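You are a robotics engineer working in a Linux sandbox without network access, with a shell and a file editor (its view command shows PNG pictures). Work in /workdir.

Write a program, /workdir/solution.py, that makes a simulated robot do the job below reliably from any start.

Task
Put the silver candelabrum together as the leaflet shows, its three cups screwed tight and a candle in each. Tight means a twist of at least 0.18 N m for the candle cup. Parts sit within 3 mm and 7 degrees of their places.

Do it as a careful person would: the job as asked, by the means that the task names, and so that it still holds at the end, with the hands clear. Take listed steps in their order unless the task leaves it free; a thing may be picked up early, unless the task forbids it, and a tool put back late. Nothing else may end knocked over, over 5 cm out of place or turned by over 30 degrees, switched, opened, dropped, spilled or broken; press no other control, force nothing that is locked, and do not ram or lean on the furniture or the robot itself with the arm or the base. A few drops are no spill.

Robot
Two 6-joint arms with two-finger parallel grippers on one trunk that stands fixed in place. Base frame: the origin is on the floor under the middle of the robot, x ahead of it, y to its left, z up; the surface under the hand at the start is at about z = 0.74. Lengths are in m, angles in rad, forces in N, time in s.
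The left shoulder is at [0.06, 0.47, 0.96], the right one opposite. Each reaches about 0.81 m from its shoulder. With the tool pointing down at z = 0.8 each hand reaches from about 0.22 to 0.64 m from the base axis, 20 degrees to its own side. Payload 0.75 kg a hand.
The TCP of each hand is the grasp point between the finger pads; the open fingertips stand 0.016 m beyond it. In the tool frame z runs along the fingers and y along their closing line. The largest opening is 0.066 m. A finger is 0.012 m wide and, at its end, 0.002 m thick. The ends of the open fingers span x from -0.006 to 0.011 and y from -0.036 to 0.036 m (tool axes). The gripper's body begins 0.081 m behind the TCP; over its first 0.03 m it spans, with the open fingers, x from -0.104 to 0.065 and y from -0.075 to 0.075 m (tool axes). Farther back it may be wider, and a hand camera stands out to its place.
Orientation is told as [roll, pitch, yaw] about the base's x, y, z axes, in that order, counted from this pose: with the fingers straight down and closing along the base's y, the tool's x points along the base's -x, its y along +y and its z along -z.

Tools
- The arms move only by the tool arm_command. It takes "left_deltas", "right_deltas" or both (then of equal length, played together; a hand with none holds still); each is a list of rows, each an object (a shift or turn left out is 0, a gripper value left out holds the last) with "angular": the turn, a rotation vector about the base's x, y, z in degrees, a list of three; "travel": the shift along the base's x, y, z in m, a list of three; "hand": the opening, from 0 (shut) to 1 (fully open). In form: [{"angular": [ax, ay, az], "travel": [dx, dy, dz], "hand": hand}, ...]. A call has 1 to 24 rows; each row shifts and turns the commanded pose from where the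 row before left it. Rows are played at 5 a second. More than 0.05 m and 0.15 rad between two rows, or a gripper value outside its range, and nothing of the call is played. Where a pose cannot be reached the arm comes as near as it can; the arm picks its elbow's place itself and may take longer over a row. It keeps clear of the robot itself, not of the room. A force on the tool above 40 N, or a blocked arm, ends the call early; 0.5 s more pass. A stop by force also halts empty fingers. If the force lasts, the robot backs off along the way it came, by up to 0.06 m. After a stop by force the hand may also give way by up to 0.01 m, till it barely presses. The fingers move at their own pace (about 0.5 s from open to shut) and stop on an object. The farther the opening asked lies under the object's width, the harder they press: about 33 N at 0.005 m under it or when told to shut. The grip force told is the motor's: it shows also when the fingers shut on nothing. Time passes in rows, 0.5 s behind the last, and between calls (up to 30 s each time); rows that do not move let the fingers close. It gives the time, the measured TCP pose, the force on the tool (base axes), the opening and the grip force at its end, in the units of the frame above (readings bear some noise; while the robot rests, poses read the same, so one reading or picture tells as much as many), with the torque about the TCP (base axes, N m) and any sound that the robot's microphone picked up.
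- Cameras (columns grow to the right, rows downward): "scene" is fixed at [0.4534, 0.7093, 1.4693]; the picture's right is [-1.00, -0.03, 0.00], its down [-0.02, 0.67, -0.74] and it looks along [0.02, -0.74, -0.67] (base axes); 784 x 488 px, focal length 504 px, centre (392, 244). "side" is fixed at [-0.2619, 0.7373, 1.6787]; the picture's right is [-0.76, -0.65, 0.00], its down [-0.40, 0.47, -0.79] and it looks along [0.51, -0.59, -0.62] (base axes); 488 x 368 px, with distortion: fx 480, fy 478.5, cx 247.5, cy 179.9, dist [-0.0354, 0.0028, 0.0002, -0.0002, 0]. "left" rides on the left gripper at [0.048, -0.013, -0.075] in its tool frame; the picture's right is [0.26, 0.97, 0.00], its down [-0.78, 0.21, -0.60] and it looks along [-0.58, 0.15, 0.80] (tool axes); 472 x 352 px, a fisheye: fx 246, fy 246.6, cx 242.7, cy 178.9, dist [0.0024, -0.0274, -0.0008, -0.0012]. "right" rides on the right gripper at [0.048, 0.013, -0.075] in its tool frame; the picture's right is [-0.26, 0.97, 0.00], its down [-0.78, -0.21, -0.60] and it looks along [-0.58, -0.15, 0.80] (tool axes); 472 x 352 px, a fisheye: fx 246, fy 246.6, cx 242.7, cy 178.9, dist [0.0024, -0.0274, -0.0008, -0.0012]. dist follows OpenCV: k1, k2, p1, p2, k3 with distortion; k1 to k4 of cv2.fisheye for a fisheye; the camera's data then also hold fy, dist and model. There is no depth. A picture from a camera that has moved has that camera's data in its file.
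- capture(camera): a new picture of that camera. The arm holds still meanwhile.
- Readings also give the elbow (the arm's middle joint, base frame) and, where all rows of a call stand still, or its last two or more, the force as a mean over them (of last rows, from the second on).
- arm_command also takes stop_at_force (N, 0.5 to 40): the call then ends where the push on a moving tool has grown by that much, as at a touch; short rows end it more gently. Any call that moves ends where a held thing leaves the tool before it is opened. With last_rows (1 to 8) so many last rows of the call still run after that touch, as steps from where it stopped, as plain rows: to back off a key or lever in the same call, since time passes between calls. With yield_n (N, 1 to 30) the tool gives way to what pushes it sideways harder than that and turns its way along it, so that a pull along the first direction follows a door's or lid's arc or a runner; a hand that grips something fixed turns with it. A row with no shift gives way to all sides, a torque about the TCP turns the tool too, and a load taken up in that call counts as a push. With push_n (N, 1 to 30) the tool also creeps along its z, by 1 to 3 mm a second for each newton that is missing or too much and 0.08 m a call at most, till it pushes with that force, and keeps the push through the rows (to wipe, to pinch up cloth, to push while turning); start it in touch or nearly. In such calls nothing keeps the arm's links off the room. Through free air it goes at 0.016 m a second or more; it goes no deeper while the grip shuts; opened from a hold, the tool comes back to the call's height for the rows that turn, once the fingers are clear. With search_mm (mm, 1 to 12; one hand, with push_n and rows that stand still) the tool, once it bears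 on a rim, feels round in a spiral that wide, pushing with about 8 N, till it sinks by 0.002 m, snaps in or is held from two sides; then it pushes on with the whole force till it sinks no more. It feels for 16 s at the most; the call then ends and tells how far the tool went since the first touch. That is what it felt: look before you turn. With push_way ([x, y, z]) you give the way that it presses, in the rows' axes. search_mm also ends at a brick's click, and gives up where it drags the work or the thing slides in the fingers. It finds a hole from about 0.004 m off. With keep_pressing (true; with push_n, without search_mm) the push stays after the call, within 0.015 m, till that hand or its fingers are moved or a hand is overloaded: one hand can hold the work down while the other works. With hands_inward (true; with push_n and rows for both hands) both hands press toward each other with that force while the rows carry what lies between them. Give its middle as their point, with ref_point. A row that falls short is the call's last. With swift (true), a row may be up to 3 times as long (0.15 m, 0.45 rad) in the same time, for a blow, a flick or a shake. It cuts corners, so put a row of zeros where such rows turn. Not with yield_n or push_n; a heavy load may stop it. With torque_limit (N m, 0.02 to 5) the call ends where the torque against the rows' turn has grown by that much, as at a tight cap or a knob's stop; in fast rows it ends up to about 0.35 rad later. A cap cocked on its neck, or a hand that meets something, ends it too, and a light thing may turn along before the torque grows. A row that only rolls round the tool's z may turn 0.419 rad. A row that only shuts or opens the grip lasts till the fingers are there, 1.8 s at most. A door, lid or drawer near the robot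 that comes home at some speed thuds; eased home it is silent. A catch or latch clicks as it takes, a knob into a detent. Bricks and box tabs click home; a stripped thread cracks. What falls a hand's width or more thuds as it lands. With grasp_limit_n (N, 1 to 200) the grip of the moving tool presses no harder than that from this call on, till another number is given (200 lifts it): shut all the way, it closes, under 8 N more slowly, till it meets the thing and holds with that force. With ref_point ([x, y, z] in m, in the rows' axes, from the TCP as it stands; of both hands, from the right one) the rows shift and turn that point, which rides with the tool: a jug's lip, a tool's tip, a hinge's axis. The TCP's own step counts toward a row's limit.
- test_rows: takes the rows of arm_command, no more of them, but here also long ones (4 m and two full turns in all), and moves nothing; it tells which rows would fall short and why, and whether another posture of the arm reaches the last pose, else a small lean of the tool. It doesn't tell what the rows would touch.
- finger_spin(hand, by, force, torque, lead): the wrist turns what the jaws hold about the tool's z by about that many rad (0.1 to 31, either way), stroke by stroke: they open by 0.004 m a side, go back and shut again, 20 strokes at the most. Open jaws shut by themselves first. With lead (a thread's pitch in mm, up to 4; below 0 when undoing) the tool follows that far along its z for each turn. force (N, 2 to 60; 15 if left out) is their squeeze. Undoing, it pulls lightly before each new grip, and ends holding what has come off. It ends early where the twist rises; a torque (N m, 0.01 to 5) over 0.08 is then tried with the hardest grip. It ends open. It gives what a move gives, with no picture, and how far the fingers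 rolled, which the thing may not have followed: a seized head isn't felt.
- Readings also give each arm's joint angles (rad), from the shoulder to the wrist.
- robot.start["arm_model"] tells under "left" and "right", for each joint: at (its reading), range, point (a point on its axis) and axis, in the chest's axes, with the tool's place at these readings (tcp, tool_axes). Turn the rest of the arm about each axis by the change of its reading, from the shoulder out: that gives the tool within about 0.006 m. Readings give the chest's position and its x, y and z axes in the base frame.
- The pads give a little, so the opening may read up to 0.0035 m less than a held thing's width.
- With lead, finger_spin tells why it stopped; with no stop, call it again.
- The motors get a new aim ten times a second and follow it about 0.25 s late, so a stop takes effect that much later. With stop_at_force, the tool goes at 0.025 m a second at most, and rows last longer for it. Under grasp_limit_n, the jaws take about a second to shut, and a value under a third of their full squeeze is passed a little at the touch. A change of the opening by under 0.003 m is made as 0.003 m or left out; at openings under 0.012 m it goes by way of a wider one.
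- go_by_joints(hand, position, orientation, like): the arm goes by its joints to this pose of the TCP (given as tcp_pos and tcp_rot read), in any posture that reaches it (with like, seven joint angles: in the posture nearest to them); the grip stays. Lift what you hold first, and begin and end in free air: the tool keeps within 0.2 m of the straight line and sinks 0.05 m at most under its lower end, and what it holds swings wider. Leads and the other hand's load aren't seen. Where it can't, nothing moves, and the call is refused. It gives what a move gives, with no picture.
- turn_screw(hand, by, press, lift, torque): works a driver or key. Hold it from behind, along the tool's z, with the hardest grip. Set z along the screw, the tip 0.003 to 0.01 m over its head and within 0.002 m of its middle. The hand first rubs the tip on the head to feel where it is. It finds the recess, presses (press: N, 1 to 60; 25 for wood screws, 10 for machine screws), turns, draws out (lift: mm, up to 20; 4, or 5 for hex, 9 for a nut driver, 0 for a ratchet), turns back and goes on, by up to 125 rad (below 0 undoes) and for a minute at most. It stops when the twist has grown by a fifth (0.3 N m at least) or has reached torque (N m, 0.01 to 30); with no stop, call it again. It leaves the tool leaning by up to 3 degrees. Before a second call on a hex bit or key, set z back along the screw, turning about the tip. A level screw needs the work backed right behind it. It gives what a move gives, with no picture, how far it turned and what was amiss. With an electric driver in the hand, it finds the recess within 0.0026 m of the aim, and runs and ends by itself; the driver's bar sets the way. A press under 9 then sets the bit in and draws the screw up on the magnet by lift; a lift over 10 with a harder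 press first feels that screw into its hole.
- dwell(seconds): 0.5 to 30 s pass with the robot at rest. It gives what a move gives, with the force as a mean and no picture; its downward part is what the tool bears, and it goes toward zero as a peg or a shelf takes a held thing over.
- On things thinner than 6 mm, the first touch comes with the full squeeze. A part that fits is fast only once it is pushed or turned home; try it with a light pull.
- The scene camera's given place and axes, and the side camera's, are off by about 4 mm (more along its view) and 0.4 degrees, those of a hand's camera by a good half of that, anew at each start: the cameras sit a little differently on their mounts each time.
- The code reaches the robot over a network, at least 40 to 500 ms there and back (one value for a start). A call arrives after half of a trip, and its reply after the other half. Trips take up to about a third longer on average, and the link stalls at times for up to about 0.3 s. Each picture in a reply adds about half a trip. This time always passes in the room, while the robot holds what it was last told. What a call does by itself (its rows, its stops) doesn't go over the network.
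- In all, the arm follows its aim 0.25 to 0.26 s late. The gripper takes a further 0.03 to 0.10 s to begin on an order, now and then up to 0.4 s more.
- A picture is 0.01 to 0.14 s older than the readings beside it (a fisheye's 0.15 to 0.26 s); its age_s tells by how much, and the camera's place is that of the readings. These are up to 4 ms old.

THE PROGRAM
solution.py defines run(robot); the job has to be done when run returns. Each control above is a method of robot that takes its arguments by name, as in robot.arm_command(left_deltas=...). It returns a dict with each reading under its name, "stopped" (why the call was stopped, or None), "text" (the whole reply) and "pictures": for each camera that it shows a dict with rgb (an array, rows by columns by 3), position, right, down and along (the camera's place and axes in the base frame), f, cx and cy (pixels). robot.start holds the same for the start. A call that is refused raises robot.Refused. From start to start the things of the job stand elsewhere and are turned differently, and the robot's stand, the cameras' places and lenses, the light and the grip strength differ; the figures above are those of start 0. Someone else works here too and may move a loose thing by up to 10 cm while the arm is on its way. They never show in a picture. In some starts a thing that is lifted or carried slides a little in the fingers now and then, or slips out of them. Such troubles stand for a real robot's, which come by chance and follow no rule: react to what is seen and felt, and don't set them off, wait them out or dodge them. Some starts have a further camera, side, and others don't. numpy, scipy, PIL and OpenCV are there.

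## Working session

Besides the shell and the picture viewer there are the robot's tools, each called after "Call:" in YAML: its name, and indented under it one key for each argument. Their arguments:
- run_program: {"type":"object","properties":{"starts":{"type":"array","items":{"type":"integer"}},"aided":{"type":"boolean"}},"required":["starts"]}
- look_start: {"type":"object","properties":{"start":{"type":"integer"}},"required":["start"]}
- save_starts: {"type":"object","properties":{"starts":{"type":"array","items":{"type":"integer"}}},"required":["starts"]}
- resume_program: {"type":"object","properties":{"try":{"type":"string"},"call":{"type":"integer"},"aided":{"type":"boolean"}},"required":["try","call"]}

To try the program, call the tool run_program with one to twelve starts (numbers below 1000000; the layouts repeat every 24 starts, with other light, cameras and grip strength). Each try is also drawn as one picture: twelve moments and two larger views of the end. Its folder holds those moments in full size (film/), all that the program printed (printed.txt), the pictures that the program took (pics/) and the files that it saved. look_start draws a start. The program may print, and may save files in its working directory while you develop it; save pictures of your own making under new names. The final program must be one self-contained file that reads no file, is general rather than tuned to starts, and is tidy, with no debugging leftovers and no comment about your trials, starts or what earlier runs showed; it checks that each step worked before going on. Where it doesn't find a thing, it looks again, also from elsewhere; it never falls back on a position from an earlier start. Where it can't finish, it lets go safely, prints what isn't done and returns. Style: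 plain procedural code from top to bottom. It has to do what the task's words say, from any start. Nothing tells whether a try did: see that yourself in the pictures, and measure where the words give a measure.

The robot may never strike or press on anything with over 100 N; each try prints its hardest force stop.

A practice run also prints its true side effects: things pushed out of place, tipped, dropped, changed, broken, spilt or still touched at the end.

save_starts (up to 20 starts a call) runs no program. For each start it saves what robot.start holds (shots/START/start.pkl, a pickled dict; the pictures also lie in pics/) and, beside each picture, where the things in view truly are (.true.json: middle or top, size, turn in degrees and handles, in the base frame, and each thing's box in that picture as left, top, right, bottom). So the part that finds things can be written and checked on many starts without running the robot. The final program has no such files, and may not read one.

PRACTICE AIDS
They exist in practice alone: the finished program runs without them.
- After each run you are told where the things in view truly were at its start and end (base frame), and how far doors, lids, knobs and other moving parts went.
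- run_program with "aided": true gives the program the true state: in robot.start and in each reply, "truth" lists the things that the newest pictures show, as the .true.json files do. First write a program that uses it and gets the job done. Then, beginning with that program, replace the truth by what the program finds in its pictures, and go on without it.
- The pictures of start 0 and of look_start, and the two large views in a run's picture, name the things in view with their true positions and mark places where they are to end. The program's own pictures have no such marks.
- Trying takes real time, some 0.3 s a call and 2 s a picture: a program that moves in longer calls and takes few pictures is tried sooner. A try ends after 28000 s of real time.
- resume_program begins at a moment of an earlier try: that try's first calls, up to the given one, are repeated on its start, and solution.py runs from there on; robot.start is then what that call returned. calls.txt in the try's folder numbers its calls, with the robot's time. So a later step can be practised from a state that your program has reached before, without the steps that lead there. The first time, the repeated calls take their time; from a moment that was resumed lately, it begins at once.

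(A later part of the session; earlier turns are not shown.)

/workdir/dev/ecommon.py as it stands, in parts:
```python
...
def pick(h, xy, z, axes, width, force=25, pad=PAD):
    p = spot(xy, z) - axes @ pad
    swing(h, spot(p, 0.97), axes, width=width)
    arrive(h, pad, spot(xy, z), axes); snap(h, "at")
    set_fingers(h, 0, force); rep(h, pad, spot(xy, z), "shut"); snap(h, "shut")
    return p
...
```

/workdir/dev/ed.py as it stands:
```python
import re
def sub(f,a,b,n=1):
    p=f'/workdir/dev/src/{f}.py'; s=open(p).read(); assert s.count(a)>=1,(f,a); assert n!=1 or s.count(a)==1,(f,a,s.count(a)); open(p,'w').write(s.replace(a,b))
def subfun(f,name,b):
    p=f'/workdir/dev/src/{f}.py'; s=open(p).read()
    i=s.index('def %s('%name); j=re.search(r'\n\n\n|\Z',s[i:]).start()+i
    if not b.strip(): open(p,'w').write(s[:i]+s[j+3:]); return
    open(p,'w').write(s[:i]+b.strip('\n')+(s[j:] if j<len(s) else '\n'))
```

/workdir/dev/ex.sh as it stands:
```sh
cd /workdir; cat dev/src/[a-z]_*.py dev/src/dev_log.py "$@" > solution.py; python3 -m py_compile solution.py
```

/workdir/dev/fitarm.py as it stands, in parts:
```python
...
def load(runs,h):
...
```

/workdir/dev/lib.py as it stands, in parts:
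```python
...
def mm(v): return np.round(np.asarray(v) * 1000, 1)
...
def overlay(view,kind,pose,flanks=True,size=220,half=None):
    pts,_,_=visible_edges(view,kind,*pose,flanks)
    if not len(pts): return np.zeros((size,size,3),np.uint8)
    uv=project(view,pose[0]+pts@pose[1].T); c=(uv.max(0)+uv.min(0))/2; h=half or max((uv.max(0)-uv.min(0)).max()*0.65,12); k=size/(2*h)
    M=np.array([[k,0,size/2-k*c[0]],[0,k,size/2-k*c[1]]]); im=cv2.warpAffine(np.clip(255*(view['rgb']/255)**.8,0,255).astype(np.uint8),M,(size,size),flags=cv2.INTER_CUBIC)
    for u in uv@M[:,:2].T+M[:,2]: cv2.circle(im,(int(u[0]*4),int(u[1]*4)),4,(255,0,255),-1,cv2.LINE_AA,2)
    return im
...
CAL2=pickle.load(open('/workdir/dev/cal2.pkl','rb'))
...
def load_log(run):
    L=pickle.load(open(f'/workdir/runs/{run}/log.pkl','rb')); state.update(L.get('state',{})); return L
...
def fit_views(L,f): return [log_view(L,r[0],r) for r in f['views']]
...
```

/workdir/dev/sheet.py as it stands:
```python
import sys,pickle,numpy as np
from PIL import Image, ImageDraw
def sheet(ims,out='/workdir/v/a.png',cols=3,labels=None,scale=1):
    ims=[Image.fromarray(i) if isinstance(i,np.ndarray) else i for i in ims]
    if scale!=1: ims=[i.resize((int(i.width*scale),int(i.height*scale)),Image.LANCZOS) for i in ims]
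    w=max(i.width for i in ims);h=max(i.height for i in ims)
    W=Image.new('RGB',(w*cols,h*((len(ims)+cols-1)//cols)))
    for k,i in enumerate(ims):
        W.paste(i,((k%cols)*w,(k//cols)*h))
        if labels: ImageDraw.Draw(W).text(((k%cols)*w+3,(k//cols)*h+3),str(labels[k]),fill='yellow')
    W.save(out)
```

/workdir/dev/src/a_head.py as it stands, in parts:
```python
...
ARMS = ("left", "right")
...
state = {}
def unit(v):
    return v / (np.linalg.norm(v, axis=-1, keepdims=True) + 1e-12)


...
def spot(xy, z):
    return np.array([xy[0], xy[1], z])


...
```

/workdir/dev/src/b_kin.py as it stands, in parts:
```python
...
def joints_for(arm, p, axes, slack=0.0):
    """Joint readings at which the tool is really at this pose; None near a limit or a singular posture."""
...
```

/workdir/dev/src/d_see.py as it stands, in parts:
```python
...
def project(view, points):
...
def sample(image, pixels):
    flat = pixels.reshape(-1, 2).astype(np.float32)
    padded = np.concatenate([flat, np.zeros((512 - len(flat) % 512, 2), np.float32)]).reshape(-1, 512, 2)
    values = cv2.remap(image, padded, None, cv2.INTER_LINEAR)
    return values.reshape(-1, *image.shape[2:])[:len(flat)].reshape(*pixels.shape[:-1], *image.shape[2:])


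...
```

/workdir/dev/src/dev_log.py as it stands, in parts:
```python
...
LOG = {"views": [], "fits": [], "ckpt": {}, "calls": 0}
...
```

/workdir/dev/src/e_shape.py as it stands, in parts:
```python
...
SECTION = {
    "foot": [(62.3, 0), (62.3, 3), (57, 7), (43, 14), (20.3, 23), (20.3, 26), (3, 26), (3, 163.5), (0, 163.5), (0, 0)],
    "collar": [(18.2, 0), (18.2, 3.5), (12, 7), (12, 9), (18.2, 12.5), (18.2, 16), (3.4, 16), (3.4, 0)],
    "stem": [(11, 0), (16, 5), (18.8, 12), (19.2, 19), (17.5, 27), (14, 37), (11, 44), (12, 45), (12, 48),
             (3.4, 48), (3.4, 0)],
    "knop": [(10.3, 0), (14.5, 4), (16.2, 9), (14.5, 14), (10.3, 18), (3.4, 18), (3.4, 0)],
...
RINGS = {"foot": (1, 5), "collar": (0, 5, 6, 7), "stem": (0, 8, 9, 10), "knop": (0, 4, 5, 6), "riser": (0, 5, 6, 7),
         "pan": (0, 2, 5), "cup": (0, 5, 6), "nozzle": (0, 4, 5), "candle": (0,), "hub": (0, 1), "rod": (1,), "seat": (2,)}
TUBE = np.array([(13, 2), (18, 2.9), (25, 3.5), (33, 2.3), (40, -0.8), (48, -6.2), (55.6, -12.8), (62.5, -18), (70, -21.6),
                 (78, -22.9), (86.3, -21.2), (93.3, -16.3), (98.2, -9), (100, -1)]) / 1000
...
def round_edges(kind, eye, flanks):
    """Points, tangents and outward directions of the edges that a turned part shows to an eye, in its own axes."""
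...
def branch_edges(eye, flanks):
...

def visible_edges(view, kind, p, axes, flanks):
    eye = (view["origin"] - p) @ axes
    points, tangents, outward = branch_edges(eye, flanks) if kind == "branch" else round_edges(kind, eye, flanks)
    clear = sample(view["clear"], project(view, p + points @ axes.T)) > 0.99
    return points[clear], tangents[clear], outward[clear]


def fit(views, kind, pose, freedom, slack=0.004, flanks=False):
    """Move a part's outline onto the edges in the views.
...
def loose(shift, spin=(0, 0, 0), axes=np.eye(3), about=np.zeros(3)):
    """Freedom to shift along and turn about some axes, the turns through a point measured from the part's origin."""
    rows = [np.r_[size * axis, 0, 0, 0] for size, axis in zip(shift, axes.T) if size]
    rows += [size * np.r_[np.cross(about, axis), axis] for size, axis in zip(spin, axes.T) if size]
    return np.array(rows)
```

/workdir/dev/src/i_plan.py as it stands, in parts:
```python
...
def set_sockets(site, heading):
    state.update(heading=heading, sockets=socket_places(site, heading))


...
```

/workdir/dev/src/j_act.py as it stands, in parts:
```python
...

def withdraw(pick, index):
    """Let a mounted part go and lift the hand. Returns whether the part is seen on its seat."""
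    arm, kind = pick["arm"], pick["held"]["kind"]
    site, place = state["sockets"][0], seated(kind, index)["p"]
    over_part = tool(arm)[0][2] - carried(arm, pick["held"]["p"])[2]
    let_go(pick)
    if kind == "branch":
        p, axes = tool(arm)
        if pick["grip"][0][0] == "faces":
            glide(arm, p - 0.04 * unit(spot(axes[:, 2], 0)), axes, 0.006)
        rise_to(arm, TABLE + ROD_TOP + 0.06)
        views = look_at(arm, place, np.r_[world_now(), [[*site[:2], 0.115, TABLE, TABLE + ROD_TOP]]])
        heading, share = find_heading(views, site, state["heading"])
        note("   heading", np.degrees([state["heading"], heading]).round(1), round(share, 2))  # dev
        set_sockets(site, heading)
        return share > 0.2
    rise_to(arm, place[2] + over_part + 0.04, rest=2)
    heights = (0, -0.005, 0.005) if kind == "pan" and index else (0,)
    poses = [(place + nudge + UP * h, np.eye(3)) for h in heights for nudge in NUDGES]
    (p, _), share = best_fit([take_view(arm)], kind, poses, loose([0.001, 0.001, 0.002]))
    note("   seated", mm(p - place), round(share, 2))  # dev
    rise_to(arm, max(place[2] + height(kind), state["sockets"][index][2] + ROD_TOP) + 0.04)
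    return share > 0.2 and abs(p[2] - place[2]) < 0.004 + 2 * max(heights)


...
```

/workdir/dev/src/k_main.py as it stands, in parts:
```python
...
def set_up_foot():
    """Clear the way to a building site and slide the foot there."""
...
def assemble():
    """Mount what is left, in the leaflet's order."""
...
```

```bash
cd /workdir; cat > dev/t6.py <<'EOF'
exec(open('/workdir/dev/lib.py').read())
import time,copy
def d(pick): return '%s%s:%.1f'%(pick['arm'][0],''.join(map(str,pick['grip'][0])),pick['total']) if pick['total']<np.inf else 'NONE'
def move_part(part,plan):
    print('   relay',part['kind'],part['p'][:2].round(2),d(plan),plan['rest'][0][:2].round(2)); part.update(p=plan['rest'][0],axes=plan['rest'][1])
def slide_foot(plan):
    print('   slide',d(plan),np.degrees(np.arccos(-plan['axes'][2,2])).round(),joints_for(plan['arm'],plan['p'],plan['axes']).round(2),joints_for(plan['arm'],*plan['end']).round(2)); state['foot']['p']=state['sockets'][0]
def mount(part,index,plan):
    print('  ',part['kind'],index,part['p'][:2].round(2),d(plan),end='' if index<2 else '\n')
    if part['kind']=='branch': g=plan['goal']; set_sockets(state['sockets'][0],np.arctan2(g[1,0],g[0,0])); print(' heading',np.degrees(state['heading']).round())
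    state['loose']=[p for p in state['loose'] if p is not part]; state['done'].append((part['kind'],index)); state['tight'].add(index)
def retighten(i): pass
def dry(P):
    t=time.time(); state.update(foot=[p for p in P if p['kind']=='foot'][0],loose=[p for p in P if p['kind']!='foot'],done=[],tight=set(),checked=False)
    print('foot',state['foot']['p'][:2].round(3))
    try:
        set_up_foot()
        if not FOOT_ONLY: assemble()
    except RuntimeError as e: print('FAIL',e)
    print('   %.0fs'%(time.time()-t))
FOOT_ONLY='f' in sys.argv
if __name__=='__main__':
  R=pickle.load(open('dev/found.pkl','rb')); M=pickle.load(open('dev/maps.pkl','rb'))
  for s in [int(a) for a in sys.argv[1:] if a.isdigit()] or (0,2,6,9,13,17):
    state['error']={h:CAL2[s,h].copy() for h in ARMS}; state['room'],state['floor']=M[s]; print('START',s,end=' '); dry(copy.deepcopy(R[s]))
EOF
python3 dev/t6.py f
```

```text
START 0 foot [ 0.461 -0.025]
site [370. -80. 740.] 135.0 right
   relay pan [ 0.3 -0.1] rfull0:2.2 [ 0.54 -0.51]
   slide rslide:1.4 45.0 [ 1.06  0.84  1.3  -1.02  0.83  1.71] [ 1.18  0.61  1.78 -1.19  0.8   2.07]
   7s
START 2 foot [0.549 0.   ]
site [370. -80. 740.] 135.0 right
   relay pan [ 0.35 -0.13] rfull0:2.2 [ 0.49 -0.28]
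   slide rslide:2.3 55.0 [ 0.9   0.98  1.11 -1.21  0.55  1.61] [ 1.22  0.74  1.63 -1.15  1.08  2.25]
   8s
START 6 foot [0.444 0.084]
site [350. -70. 740.] 135.0 right
   slide lslide:1.5 55.0 [-0.5   0.81  1.48 -1.17  1.02  2.18] [-0.86  0.87  1.35 -1.28  0.77  1.99]
   0s
START 9 foot [ 0.34  -0.166]
site [ 380. -100.  740.] 135.0 right
   slide rslide:1.7 45.0 [ 0.48  0.62  1.75  0.83  1.24 -2.38] [ 0.56  0.79  1.4   0.82  1.33 -2.2 ]
   0s
START 13 foot [ 0.366 -0.095]
site [365.5 -95.2 740. ] 315.0 right
   0s
START 17 foot [ 0.406 -0.216]
site [370. -90. 740.] 135.0 right
   slide rslide:1.5 45.0 [ 0.33  0.71  1.56  0.73  1.37 -2.3 ] [ 0.6   0.78  1.42  0.84  1.27 -2.09]
   0s
```

```bash
cd /workdir; cat > dev/lim.py <<'EOF'
plain_note = note
def note(*a):
    plain_note(*a)
    if a[0] == "MISHAP":
        LOG["mishaps"] = LOG.get("mishaps", 0) + 1
        if LOG["mishaps"] > LIMIT: raise KeyboardInterrupt
LIMIT = 2
EOF
cat > dev/show.sh <<'EOF'
grep -v "^  File\|^    \S\|^    ~\|^      [~^]\|^$\|calibrate\|Traceback\|CKPT" /workdir/runs/$1/out.txt | cut -c1-${2:-150}
EOF
bash dev/ex.sh dev/lim.py
```

```text
(no output)
```

Call:
run_program:
  starts: [26,37]

```text
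start 26: the program ran to its end; ended at 199 s after 94 calls; force stops 0; side effects: none; picture: runs/024_start26/film.png
truly, at the start (base frame, m): candelabrum foot middle [0.551, 0.002, 0.822], turned -67.0 degrees; reel collar middle [0.316, 0.016, 0.748], turned -160.0 degrees; fluted stem middle [0.348, 0.206, 0.764], turned 148.0 degrees; gilt knop middle [0.661, 0.122, 0.749], turned -152.0 degrees; silver branch middle [0.487, 0.28, 0.754], turned 107.0 degrees; plain riser middle [0.461, -0.188, 0.753], turned -177.0 degrees; drip pan middle [0.385, -0.51, 0.745], turned -38.0 degrees; gilt nozzle middle [0.41, 0.042, 0.751], turned -35.0 degrees; red candle middle [0.691, -0.403, 0.779], turned -111.0 degrees; drip pan middle [0.477, -0.472, 0.745], turned 143.0 degrees; gilt nozzle middle [0.703, -0.301, 0.751], turned 70.0 degrees; red candle middle [0.405, -0.396, 0.779], turned 91.0 degrees; drip pan middle [0.356, -0.13, 0.745], turned 163.0 degrees; gilt nozzle middle [0.334, -0.349, 0.751], turned 159.0 degrees; red candle middle [0.38, -0.261, 0.779], turned -71.0 degrees; candle cup middle [0.53, -0.146, 0.758], turned 168.0 degrees
truly, at the end (base frame, m): candelabrum foot middle [0.551, 0.002, 0.822], turned -67.0 degrees; reel collar middle [0.316, 0.016, 0.748], turned -160.0 degrees; fluted stem middle [0.348, 0.206, 0.764], turned 148.0 degrees; gilt knop middle [0.661, 0.122, 0.749], turned -152.0 degrees; silver branch middle [0.487, 0.28, 0.754], turned 107.0 degrees; plain riser middle [0.461, -0.188, 0.753], turned -177.0 degrees; drip pan middle [0.385, -0.51, 0.745], turned -38.0 degrees; gilt nozzle middle [0.41, 0.042, 0.751], turned -35.0 degrees; red candle middle [0.691, -0.403, 0.779], turned -111.0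 degrees; drip pan middle [0.477, -0.472, 0.745], turned 143.0 degrees; gilt nozzle middle [0.703, -0.301, 0.751], turned 70.0 degrees; red candle middle [0.405, -0.396, 0.779], turned 91.0 degrees; drip pan middle [0.493, -0.28, 0.745], turned -166.0 degrees; gilt nozzle middle [0.334, -0.349, 0.751], turned 159.0 degrees; red candle middle [0.38, -0.261, 0.779], turned -71.0 degrees; candle cup middle [0.53, -0.146, 0.758], turned 168.0 degrees
CRASH

start 37: the program ran to its end; ended at 1664 s after 944 calls; force stops 0; side effects: cand nozzle2 is still touched; picture: runs/024_start37/film.png
truly, at the start (base frame, m): candelabrum foot middle [0.368, -0.098, 0.822], turned 94.0 degrees; reel collar middle [0.306, 0.209, 0.748], turned -35.0 degrees; fluted stem middle [0.627, 0.128, 0.764], turned -30.0 degrees; gilt knop middle [0.513, 0.345, 0.749], turned -151.0 degrees; silver branch middle [0.423, 0.055, 0.753], turned 143.0 degrees; plain riser middle [0.432, 0.388, 0.753], turned -97.0 degrees; drip pan middle [0.494, -0.492, 0.745], turned -137.0 degrees; gilt nozzle middle [0.621, 0.03, 0.751], turned 103.0 degrees; red candle middle [0.516, -0.131, 0.779], turned -109.0 degrees; drip pan middle [0.459, -0.223, 0.745], turned -145.0 degrees; gilt nozzle middle [0.395, -0.44, 0.751], turned 130.0 degrees; red candle middle [0.639, -0.124, 0.779], turned 21.0 degrees; drip pan middle [0.367, -0.334, 0.745], turned -150.0 degrees; gilt nozzle middle [0.649, -0.4, 0.751], turned 88.0 degrees; red candle middle [0.718, -0.418, 0.779], turned 18.0 degrees; candle cup middle [0.336, -0.221, 0.758], turned -94.0 degrees
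truly, at the end (base frame, m): candelabrum foot middle [0.37, -0.1, 0.822], turned 68.0 degrees; reel collar middle [0.37, -0.1, 0.774], turned 44.0 degrees; fluted stem middle [0.371, -0.101, 0.806], turned -119.0 degrees; gilt knop middle [0.371, -0.101, 0.839], turned -131.0 degrees; silver branch middle [0.371, -0.101, 0.856], turned 127.0 degrees; plain riser middle [0.371, -0.101, 0.879], turned 74.0 degrees; drip pan middle [0.311, -0.021, 0.875], turned -130.0 degrees; gilt nozzle middle [0.621, 0.03, 0.751], turned 103.0 degrees; red candle middle [0.516, -0.131, 0.779], turned -109.0 degrees; drip pan middle [0.431, -0.18, 0.875], turned 141.0 degrees; gilt nozzle middle [0.371, -0.1, 0.925], turned -6.0 degrees; red candle middle [0.639, -0.124, 0.779], turned 21.0 degrees; drip pan middle [0.371, -0.101, 0.897], turned 133.0 degrees; gilt nozzle middle [0.456, -0.149, 0.96], turned -167.0 degrees; red candle middle [0.718, -0.418, 0.779], turned 18.0 degrees; candle cup middle [0.431, -0.18, 0.89], turned 108.0 degrees
Starting over: the place for the cup isn't where it was
Starting over: the cup isn't to be seen on its seat
Starting over: the place for the nozzle isn't where it was
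CRASH
```

```bash
cd /workdir; tail -22 runs/024_start26/out.txt | cut -c1-150; bash dev/show.sh 024_start37 120 | grep -v "there\|down\|gripped\|slid" | tail -n +18 | head -130
```

```text
 186.6   86 set down pan [ 490. -280.  740.]
 189.5   88    hold [-0.5 -0.   1. ] -6.2 0.57
 194.5   91    down [-0.3 -0.1 -0.5]
 199.1   94 CKPT cpu 49
 199.1   94 Traceback (most recent call last):
  File "solution.py", line 1921, in run
    try: main(Counted(robot))
         ~~~~^^^^^^^^^^^^^^^^
  File "solution.py", line 1876, in run
    set_up_foot()
    ~~~~~~~~~~~^^
  File "solution.py", line 1806, in set_up_foot
    slide_foot(plan)
    ~~~~~~~~~~^^^^^^
  File "solution.py", line 1472, in slide_foot
    pick = seize(foot, plan)
  File "solution.py", line 1418, in seize
    note("take", kind, mm(part["p"]), arm, plan["grip"][0], round(plan["cost"], 1))  # dev
                                                                  ~~~~^^^^^^^^
KeyError: 'cost'

 199.1   94 END [] set() cpu 49
 309.6  171    feel 0.0 [ 0.2 -0.6 -9.3]
 318.9  178    seated [ 1.5 -1.4 -2.1] 0.66
 320.8  179 take branch [418.6  56.8 753.8] left ('faces', -90, 20, 90) 1.2
 357.8  197    hold [-1.2  0.2 -0.8] 0.1 0.33
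 357.8  197    sight (-2, 2) rod [-0.3  0.8 -0.3] 0.51
 364.0  201    feel 0.0 [ 0.7 -0.1 -7. ]
 387.4  211    heading [-30.  -24.4] 0.43
 387.4  211 take riser [427.4 390.5 740. ] left ('full', 35) 0.2
 422.7  229    hold [ 0.   0.2 -0.4] 0.6 0.69
 422.7  229    sight (-3, 3) rod [ 0.2 -0.6  0.3] 0.36
 429.6  234    feel 0.0 [ 0.8  0.7 -8.8]
 435.5  239    seated [ 1.1 -2.2 -2.3] 0.66
 436.9  240 take pan [ 366.  -331.3  740.4] right ('full', 20) 0.8
 473.4  258    hold [-0.   0.2 -0. ] -0.8 0.52
 473.4  258    sight (-3, 3) riser [-0.5 -0.8 -0.2] 0.32
 482.4  266    feel 0.0 [-0.   0.  -8.7]
 487.2  270    seated [0.  0.  1.1] 0.53
 487.2  270 take pan [ 456.7 -219.7  740.1] right ('full', 20) 0.6
 514.3  287    hold [ 0.1  0.2 -0.1] -0.9 0.52
 514.3  287    sight (-3, 3) seat [ 0.1  0.  -0.1] 0.44
 524.7  295    feel 0.0 [  0.7   0.7 -16.3]
 528.7  299    seated [ 1.5 -0.1 -4.1] 0.52
 528.7  299 take pan [ 492.1 -488.7  740.4] right ('full', 0) 0.4
 552.1  312    hold [0.7 0.2 0.3] 0.1 0.39
 552.1  312    sight (-3, 3) seat [ 1.  -0.2  5.5] 0.39
 560.8  317    feel 0.0 [ -1.    2.  -16.9]
 564.9  321    seated [ 1.5  0.8 -0.9] 0.43
 564.9  321 take cup [ 522.5 -295.6  739.9] right ('full', 0) 0.2
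 592.5  335    hold [-0.3 -0.1  0.1] 0.5 0.45
 592.5  335    sight (-3, 3) pan [ 1.6  0.3 -0.8] 0.46
 602.9  345    rim [ 1.9  0.3 -1.9]
 609.5  351    feel 0.0 [ 0.4  1.  -3.6]
 618.1  353    started [-1.6  0.6 -2.6] 0.03 0.0314
 630.9  360    stroke True 2.82 0.03 0.0325 [0.  0.4 1.7] [-1.1  1.   1.7]
 642.5  365    stroke True 2.79 0.0 0.0319 [-0.3  0.4 -3.1] [-1.2  0.9 -5.2]
 656.1  374    stroke True 2.8 0.04 0.0316 [-0.6  0.1  1. ] [-1.5  2.8  0.4]
 668.7  382    stroke True 2.79 0.04 0.0319 [-0.4  1.   0. ] [-0.1  0.8 -0.8]
 680.5  387    stroke True 2.8 -0.03 0.0326 [0.  0.3 0.8] [-0.5  0.6  0.7]
 691.5  392 right 14 {'torque_limit': 0.09} stopped in row 14 (right hand): the torque grew by the amount asked; the com
 691.5  392    stroke False 2.45 -0.18 0.0315 [ 0.   0.2 -1.7] [-0.7  0.9 -3.6]
 692.3  396      snug 2.477 0.228 0.0315 [365.3 -92.2 921.4]
 696.3  400      snug 2.555 0.217 0.0315 [365.4 -92.3 921.8]
 700.3  404      snug 2.618 0.263 0.0315 [365.1 -92.1 921.3]
 709.0  409    seated [-1.3  2.7  0. ] 0.56
 710.2  410 take cup [ 333.6 -218.6  739.9] right ('full', 0) 0.5
 737.8  424    hold [-0.8 -0.2  2. ] 0.4 0.33
 737.8  424    sight (-3, 3) pan [-4.5 -7.3 -5.3] 0.21
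RuntimeError: the place for the cup isn't where it was
 744.3  429    hold [-0.2 -0.1 -0.9] -0.8 0.46
 874.0  506 found [('cup', [334.2, -217.5], 1.0, 0.77), ('nozzle', [617.6, 33.7], 1.0, 0.75), ('nozzle', [393.7, -435.9]
 874.0  506 take cup [ 334.2 -217.5  740.5] right ('full', 0) 0.5
 914.8  520    hold [-1.1 -0.1  2. ] 0.5 0.37
 914.8  520    sight (-3, 3) pan [-5.3 -8.  -5.8] 0.37
 923.3  527    rim [1.3 0.7 2.9]
 928.8  533    feel 0.0 [ 1.1 -2.2 -2.7]
 937.2  535    started [-0.2 -3.  -2.4] 0.05 0.0323
 950.9  543    stroke True 2.79 0.03 0.0315 [ 0.  -0.9 -2.4] [-0.  -1.7 -2.9]
 962.4  547    stroke True 2.79 0.01 0.0316 [ 0.9 -0.3 -1.4] [-0.  -0.5 -1.7]
 973.0  551    stroke True 2.79 0.01 0.0324 [ 0.9 -0.3 -0.2] [ 0.1 -0.4 -0.2]
 984.6  555    stroke True 2.79 0.06 0.0317 [ 0.3 -0.4  0.4] [-0.5 -0.8  0.2]
 995.0  560    stroke True 2.81 0.02 0.0316 [-0.1 -0.5 -1.5] [-0.2 -0.8 -2.7]
1008.9  569 right 14 {'torque_limit': 0.09} stopped in row 14 (right hand): the torque grew by the amount asked; the com
1008.9  569    stroke False 2.17 -0.04 0.0317 [-0.  -0.6 -0.1] [-0.8  0.2  0.7]
1009.7  570      snug 2.19 0.16 0.0316 [ 449.3 -149.   903.7]
1010.5  572      snug 2.254 0.185 0.0317 [ 449.5 -149.3  903.7]
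1012.3  576      snug 2.32 0.242 0.0317 [ 449.6 -149.8  903.7]
1016.3  580      snug 2.393 0.272 0.0316 [ 449.2 -150.1  903.7]
1024.7  585    seated [-0.2 -3.2  0.7] 0.18
RuntimeError: the cup isn't to be seen on its seat
1146.7  659 found [('nozzle', [393.7, -435.9], 1.0, 0.74), ('nozzle', [617.8, 34.0], 1.0, 0.7), ('nozzle', [647.0, -395.
1269.3  727 found [('nozzle', [393.8, -436.3], 1.0, 0.72), ('nozzle', [617.5, 34.0], 1.0, 0.71), ('nozzle', [647.0, -395
1397.2  795 found [('nozzle', [393.8, -436.3], 1.0, 0.72), ('nozzle', [617.5, 34.0], 1.0, 0.71), ('nozzle', [646.9, -395
1397.2  795 take cup [290.1  98.7 739.8] left ('full', 0) 0.5
1447.7  809    hold [0.4 0.3 0.3] 0.7 0.45
1447.7  809    sight (-3, 3) pan [ 0.4 -0.3 -2.5] 0.58
1459.9  821    rim [ 1.3 -1.8  1.7]
1464.3  825    feel 0.0 [ 0.   0.1 -3.1]
1472.7  827    started [ 0.2  0.5 -1.6] 0.03 0.0323
1485.2  834    stroke True 2.8 -0.01 0.0316 [ 0.4 -0.3  4.6] [1.7 0.6 4.1]
1495.3  839    stroke True 2.8 0.02 0.0316 [-0.   0.2 -3.8] [ 1.   0.3 -4.7]
1506.0  844    stroke True 2.79 0.05 0.0324 [ 0.4 -0.4  2.7] [4.6 0.6 6.2]
1518.1  850    stroke True 2.8 0.04 0.0315 [-0.4 -0.2 -2.5] [ 3.7  0.6 -3.3]
1529.3  855    stroke True 2.8 0.02 0.0309 [-0.2 -0.1  0.4] [ 1.  -0.4  0. ]
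1542.3  863    stroke True 2.78 -0.01 0.0309 [-2.6 -0.8 -3.4] [ 2.2  0.  -4.4]
1555.6  872 left 14 {'torque_limit': 0.09} stopped in row 10 (left hand): the torque grew by the amount asked; the comma
1555.6  872    stroke False 0.4 -0.35 0.0316 [-2.  -0.8  0.7] [1.6 1.4 4.9]
1556.4  875      snug 0.423 0.2 0.0315 [287.1 -40.7 906.7]
1559.3  879      snug 0.482 0.33 0.0315 [288.5 -39.4 906.4]
1567.2  884    seated [ 3.3  0.5 -1.1] 0.2
1568.3  885 retighten 0 right
1583.3  890    cup [ 2.7  0.7 -0.1] 0.3
1592.8  899 right 14 {'torque_limit': 0.09} stopped in row 2 (right hand): the torque grew by the amount asked; the comm
1592.8  899    stroke False -2.75 -0.25 0.0318 [-0.1 -0.2  1.2] [ 0.7 -1.   1.3]
1593.5  903      snug -2.739 0.432 0.0316 [368.5 -97.6 924.3]
1600.5  906 take nozzle [ 393.8 -436.3  739.6] right ('full', 20) 0.4
1627.1  920    hold [-0.2  0.1 -0.5] 0.3 0.51
1627.1  920    sight (-3, 3) cup [ 3.3 -0.2  0. ] 0.6
1634.8  926    feel 0.0 [ 0.1  0.2 -7.4]
1638.4  928    pressed 2.4
1642.3  931    seated [ 0.8 -0.1  1.1] 0.7
1642.3  931 take nozzle [ 646.9 -395.5  739.6] right ('full', 20) 0.4
1664.0  944    hold [0.4 0.  0.2] 0.4 0.6
1664.0  944    sight (-3, 3) cup [-0.7 -1.7 -0.7] 0.06
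RuntimeError: the place for the nozzle isn't where it was
RuntimeError: the place for the nozzle isn't where it was
During handling of the above exception, another exception occurred:
         ~~~~^^^^^^^^^^^^^^^^
                               ^^^^^^^^^^^^^^^^^^^^^^^
KeyboardInterrupt
1664.0  944 END 12 {0, 1, 2} cpu 147
```

```bash
cd /workdir; python3 - <<'EOF'
exec(open('/workdir/dev/lib.py').read())
L=load_log('024_start37')
ims=[];names=[]
for f in L['fits']:
    if f['call'] in (424,520,585,809,884,890,944) and f['who'][0]!='check_hold':
        for v in fit_views(L,f): ims.append(overlay(v,f['kind'],f['pose'],size=300,half=75,flanks=False)); names.append('%d %s %s %.2f'%(f['call'],f['who'][0][:8],f['kind'],f['share']))
sheet(ims,labels=names,cols=5)
EOF
```

```text
(no output)
```

View /workdir/v/a.png

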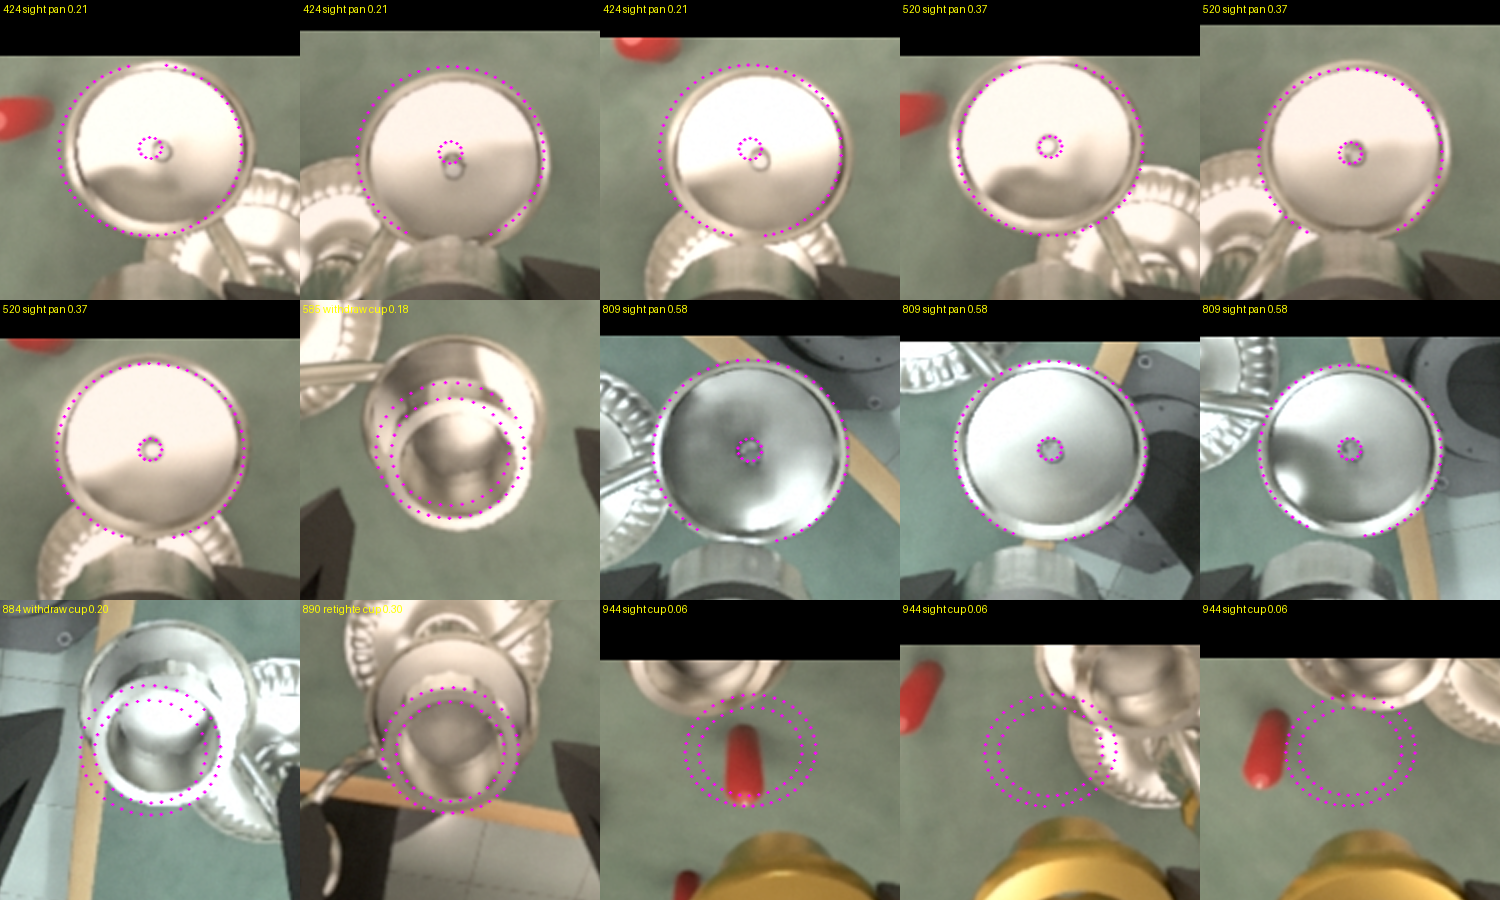

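```bash
cd /workdir; python3 - <<'EOF'
exec(open('/workdir/dev/ed.py').read())
sub('e_shape','"pan": (0, 2, 5)','"pan": (0, 2, 3, 5)')
subfun('e_shape','visible_edges','''
def outline(view, kind, p, axes, flanks):
    eye = (view["origin"] - p) @ axes
    return branch_edges(eye, flanks) if kind == "branch" else round_edges(kind, eye, flanks or kind in SLENDER)


def visible_edges(view, kind, p, axes, flanks):
    points, tangents, outward = outline(view, kind, p, axes, flanks)
    clear = sample(view["clear"], project(view, p + points @ axes.T)) > 0.99
    return points[clear], tangents[clear], outward[clear]


def contrasts(view):
    """Per pixel, how the colour changes with direction, relative to the brightness: the terms xx, xy and yy."""
    if "contrasts" not in view:
        level = np.linalg.norm(cv2.GaussianBlur(view["rgb"], (0, 0), 2.5), axis=2, keepdims=True) + 40
        y, x = (slope / level for slope in np.gradient(cv2.GaussianBlur(view["rgb"], (0, 0), 0.8), axis=(0, 1)))
        view["contrasts"] = np.dstack([(x * x).sum(2), (x * y).sum(2), (y * y).sum(2)]).astype(np.float32)
    return view["contrasts"]


def edge_scores(views, kind, pose, shifts, flanks=False):
    """For each shift of a pose, the share of the part's outline that lies along edges in the views."""
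    marks, count = 0.0, 0.0
    for view in views:
        points, tangents, _ = outline(view, kind, *pose, flanks)
        placed = pose[0] + shifts[:, None] + points @ pose[1].T
        pixels = project(view, placed)
        x, y = np.moveaxis(unit(project(view, placed + 1e-4 * tangents @ pose[1].T) - pixels), -1, 0)
        xx, xy, yy = np.moveaxis(sample(contrasts(view), pixels), -1, 0)
        marked, clear = np.maximum((xx - yy) * (y * y - x * x) - 4 * xy * x * y, 0), sample(view["clear"], pixels)
        marks, count = marks + (clear * marked / (marked + 0.025 ** 2)).sum(1), count + clear.sum(1)
    return marks / (count + 0.3 * np.max(count) + 5)
''')
sub('e_shape','TUBE = np.array','SLENDER = ("rod", "seat", "candle")\nTUBE = np.array')
s=open('/workdir/dev/src/e_shape.py').read()
s+='''

def shifts_within(reach, axes=np.eye(3), step=0.001):
    """A grid of shifts up to a reach along each of some axes."""
    lines = [np.arange(-round(r / step), round(r / step) + 1) * step for r in reach]
    return np.stack(np.meshgrid(*lines), -1).reshape(-1, 3) @ axes.T


def locate(views, kind, pose, shifts, freedom, flanks=False):
    """Fit a part from the most promising shifts of a pose. Returns the best pose and the share of it confirmed."""
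    scores = edge_scores(views, kind, pose, shifts, flanks) - 2 * np.linalg.norm(shifts, axis=1).clip(0, 0.015)
    fits = []
    for _ in range(3):
        best = scores.argmax()
        found, share, count = fit(views, kind, (pose[0] + shifts[best], pose[1]), freedom, 0.0015, flanks)
        fits.append((scores[best] + share, found, share * min(count / 20, 1)))
        scores[np.linalg.norm(shifts - shifts[best], axis=1) < 0.0025] = -1
    _, found, share = max(fits, key=lambda option: option[0])
    keep(views, kind, pose, found, share, count)  # dev
    return found, share
'''
open('/workdir/dev/src/e_shape.py','w').write(s)
EOF
cat > dev/t9.py <<'EOF'
exec(open('/workdir/dev/lib.py').read())
import time
def keep(*a): pass
ims=[];names=[]
for run in sys.argv[1:]:
  L=load_log(run)
  for f in L['fits']:
    who=f['who'][0]; V=fit_views(L,f); k=f['kind']; t=time.time()
    if who=='sight': sh=shifts_within([.012,.012,0]) if k!='seat' else shifts_within([.008,.008,.007]); fr=loose([.002,.002,.001])
    elif who in('withdraw','retighten'): sh=shifts_within([.007,.007,0]); fr=loose([.001,.001,.002])
    else: continue
    pose,share=locate(V,k,f['start'],sh,fr); sc=edge_scores(V,k,f['start'],sh)
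    far=np.linalg.norm(sh-sh[sc.argmax()],axis=1)>.003
    print(f['call'],who,k,'old',mm(f['pose'][0]-f['start'][0]),round(f['share'],2),'new',mm(pose[0]-f['start'][0]),round(share,2),'score %.2f next %.2f med %.2f'%(sc.max(),sc[far].max(),np.median(sc)),'%.1fs'%(time.time()-t))
    if np.linalg.norm(pose[0]-f['pose'][0])>.0012: ims.append(overlay(V[-1],k,pose,size=300,half=70,flanks=False)); names.append('%d %s %s %.2f'%(f['call'],who,k,share))
sheet(ims[:20],labels=names,cols=5)
EOF
python3 dev/t9.py 024_start37
```

```text
108 sight rod old [-0.   0.3 -0.6] 0.4 new [ 0.1  0.2 -1. ] 0.42 score 0.49 next 0.39 med 0.14 0.1s
125 withdraw collar old [ 1.4 -1.6 -3.2] 0.79 new [ 0.2 -0.1 -1.4] 0.57 score 0.57 next 0.34 med 0.14 0.0s
139 sight rod old [ 0.6 -0.7  0.2] 0.36 new [ 0.3  0.1 -0.4] 0.34 score 0.50 next 0.36 med 0.13 0.1s
152 withdraw stem old [0.1 0.8 0. ] 0.71 new [-0.2  1.1  0.3] 0.72 score 0.56 next 0.24 med 0.14 0.0s
166 sight rod old [-0.   0.6  0.3] 0.38 new [-0.1  0.6  0.4] 0.38 score 0.48 next 0.38 med 0.14 0.1s
178 withdraw knop old [ 1.5 -1.4 -2.1] 0.66 new [ 0.6  0.1 -0.4] 0.61 score 0.52 next 0.36 med 0.17 0.0s
197 sight rod old [-0.3  0.8 -0.3] 0.51 new [-0.3  0.8 -0.4] 0.51 score 0.55 next 0.40 med 0.18 0.1s
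229 sight rod old [ 0.2 -0.6  0.3] 0.36 new [ 0.2 -0.5  0.5] 0.36 score 0.45 next 0.36 med 0.20 0.1s
239 withdraw riser old [ 1.1 -2.2 -2.3] 0.66 new [-0.6  0.1  0.1] 0.33 score 0.54 next 0.31 med 0.16 0.0s
258 sight riser old [-0.5 -0.8 -0.2] 0.32 new [-0.4 -0.7 -0.5] 0.33 score 0.46 next 0.26 med 0.16 0.1s
270 withdraw pan old [0.  0.  1.1] 0.53 new [0.  0.3 0.6] 0.47 score 0.55 next 0.40 med 0.25 0.0s
287 sight seat old [ 0.1  0.  -0.1] 0.44 new [ 0.1  0.3 -0.7] 0.45 score 0.52 next 0.51 med 0.17 0.2s
299 withdraw pan old [ 1.5 -0.1 -4.1] 0.52 new [ 1.5 -0.9 -2.6] 0.41 score 0.53 next 0.39 med 0.23 0.0s
312 sight seat old [ 1.  -0.2  5.5] 0.39 new [ 1.1 -0.3  5. ] 0.38 score 0.45 next 0.44 med 0.18 0.2s
321 withdraw pan old [ 1.5  0.8 -0.9] 0.43 new [ 0.9  0.9 -0.3] 0.47 score 0.59 next 0.47 med 0.31 0.0s
335 sight pan old [ 1.6  0.3 -0.8] 0.46 new [ 1.3  0.4 -1.5] 0.45 score 0.60 next 0.44 med 0.18 0.1s
409 withdraw cup old [-1.3  2.7  0. ] 0.56 new [-1.4  2.5 -0.4] 0.57 score 0.56 next 0.41 med 0.30 0.0s
424 sight pan old [-4.5 -7.3 -5.3] 0.21 new [-6.8 -8.8 -0.9] 0.4 score 0.58 next 0.46 med 0.11 0.1s
520 sight pan old [-5.3 -8.  -5.8] 0.37 new [-3.2 -9.4 -0.6] 0.41 score 0.60 next 0.46 med 0.12 0.1s
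585 withdraw cup old [-0.2 -3.2  0.7] 0.18 new [ 0.  -7.2  0.6] 0.71 score 0.61 next 0.46 med 0.27 0.0s
809 sight pan old [ 0.4 -0.3 -2.5] 0.58 new [ 0.5 -0.6 -1.3] 0.58 score 0.63 next 0.48 med 0.20 0.1s
884 withdraw cup old [ 3.3  0.5 -1.1] 0.2 new [ 6.   3.8 -0.7] 0.63 score 0.58 next 0.43 med 0.17 0.0s
890 retighten cup old [ 2.7  0.7 -0.1] 0.3 new [ 2.6  0.7 -0.3] 0.3 score 0.47 next 0.38 med 0.26 0.0s
920 sight cup old [ 3.3 -0.2  0. ] 0.6 new [ 3.3 -0.2  0. ] 0.6 score 0.59 next 0.40 med 0.23 0.1s
931 withdraw nozzle old [ 0.8 -0.1  1.1] 0.7 new [ 1.  -0.2  0.8] 0.67 score 0.64 next 0.35 med 0.24 0.0s
944 sight cup old [-0.7 -1.7 -0.7] 0.06 new [ 4.4 -9.2 -0.2] 0.09 score 0.17 next 0.15 med 0.09 0.1s
```

View /workdir/v/a.png

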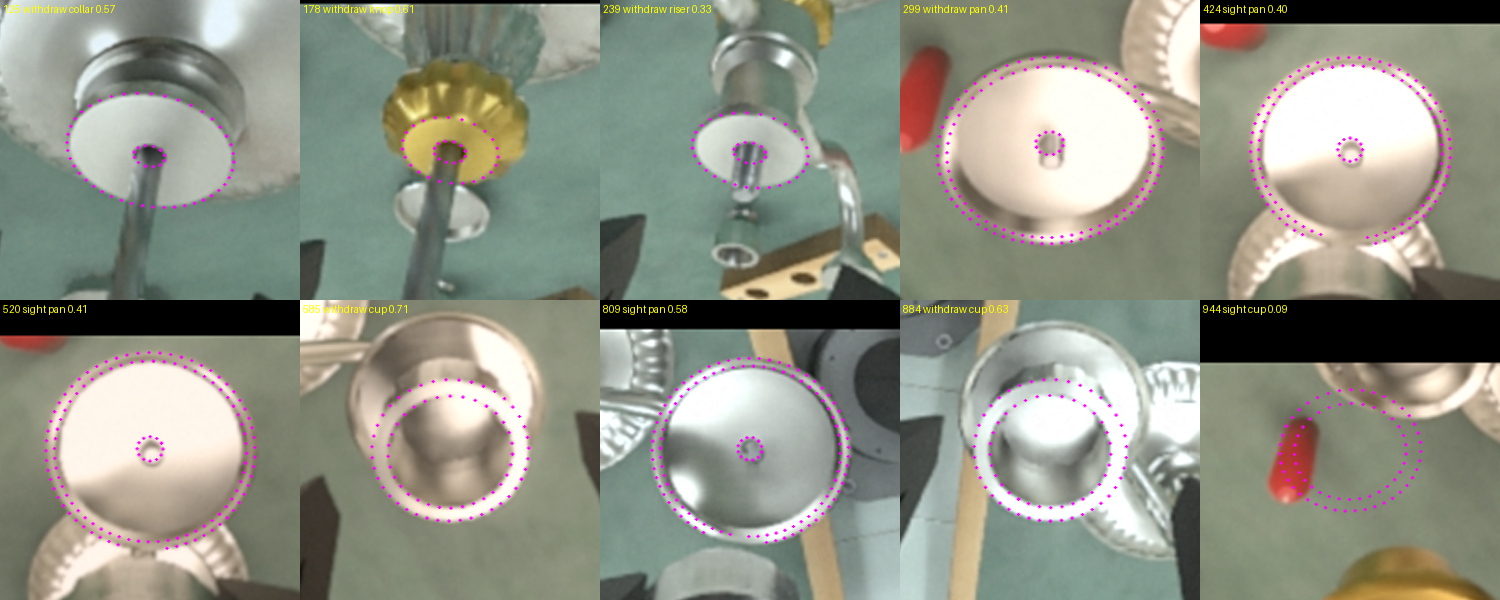

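```bash
cd /workdir; cat > dev/t10.py <<'EOF'
exec(open('/workdir/dev/lib.py').read())
def keep(*a): pass
cases={}
for run in ('020_start13','024_start37','024_start26'):
  L=load_log(run)
  for f in L['fits']:
    who=f['who'][0]; k=f['kind']
    if f['share']<.3 or k in('branch',): continue
    if who in('take','seize','still_there','sight') or f['who'][1]=='still_there' or (who=='withdraw'):
        if len(cases.get(k,[]))<10: cases.setdefault(k,[]).append((fit_views(L,f),f['pose'] if who!='withdraw' else (spot(f['pose'][0],f['start'][0][2]),f['pose'][1]),who))
for k,C in cases.items():
    C=[(V,locate(V,k,pose,shifts_within([.003,.003,0]),loose([.002,.002,.0005]),k=='stem')[0],w) for V,pose,w in C]
    def val(): return np.mean([fit(V,k,pose,loose([.002,.002,.0005]),.0015,k=='stem')[1] for V,pose,w in C])
    print(k,len(C),round(val(),3))
    top_=max(SECTION[k][i][1] for i in RINGS[k])
    for i in RINGS[k]:
        r,z=SECTION[k][i]
        if z<top_-9: continue
        out=[]
        for dr in (-.9,-.6,-.3,0,.3,.6):
            SECTION[k][i]=(r+dr,z); out.append(val())
        SECTION[k][i]=(r,z); print('   ',i,(r,z),np.round(out,2))
EOF
python3 dev/t10.py
```

```text
cup 10 0.73
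    5 (17.3, 36) [0.39 0.56 0.71 0.73 0.63 0.41]
    6 (13.7, 36) [0.51 0.56 0.67 0.73 0.71 0.6 ]
collar 4 0.541
    5 (18.2, 16) [0.73 0.8  0.73 0.54 0.39 0.34]
    6 (3.4, 16) [0.5  0.53 0.56 0.54 0.5  0.47]
rod 10 0.382
    1 (3, 30) [0.48 0.43 0.4  0.38 0.34 0.27]
stem 4 0.494
    8 (12, 48) [0.27 0.31 0.44 0.49 0.45 0.34]
    9 (3.4, 48) [0.39 0.42 0.48 0.49 0.44 0.4 ]
knop 4 0.728
    4 (10.3, 18) [0.3  0.46 0.72 0.73 0.58 0.43]
    5 (3.4, 18) [0.53 0.61 0.72 0.73 0.62 0.54]
riser 5 0.433
    5 (12.2, 26) [0.56 0.66 0.61 0.43 0.33 0.28]
    6 (3.4, 26) [0.43 0.49 0.49 0.43 0.42 0.4 ]
pan 10 0.543
    2 (26.5, 10) [0.4  0.42 0.52 0.54 0.53 0.48]
    3 (24.3, 10) [0.37 0.44 0.53 0.54 0.52 0.43]
    5 (3.4, 2) [0.54 0.55 0.55 0.54 0.54 0.54]
seat 2 0.415
    2 (12, 13) [0.17 0.22 0.33 0.41 0.43 0.35]
nozzle 3 0.676
    4 (19.6, 22) [0.39 0.55 0.65 0.68 0.54 0.35]
    5 (11.6, 22) [0.51 0.51 0.58 0.68 0.69 0.6 ]
```

```bash
cd /workdir; python3 - <<'EOF'
exec(open('/workdir/dev/lib.py').read())
L=load_log('024_start37')
ims=[];names=[]
for f in L['fits']:
    if f['kind']=='nozzle' and f['call']>900:
        for v in fit_views(L,f)[-1:]:
            ims.append(overlay(v,f['kind'],f['pose'],size=420,flanks=True)); names.append('%d %s %.2f'%(f['call'],f['who'][0][:8],f['share']))
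sheet(ims[:6],labels=names,cols=3)
from PIL import Image
im=Image.open('runs/024_start37/film.png'); print(im.size); im.crop((0,im.height-520,im.width,im.height)).save('v/b.png')
EOF
```

```text
(1280, 1000)
```

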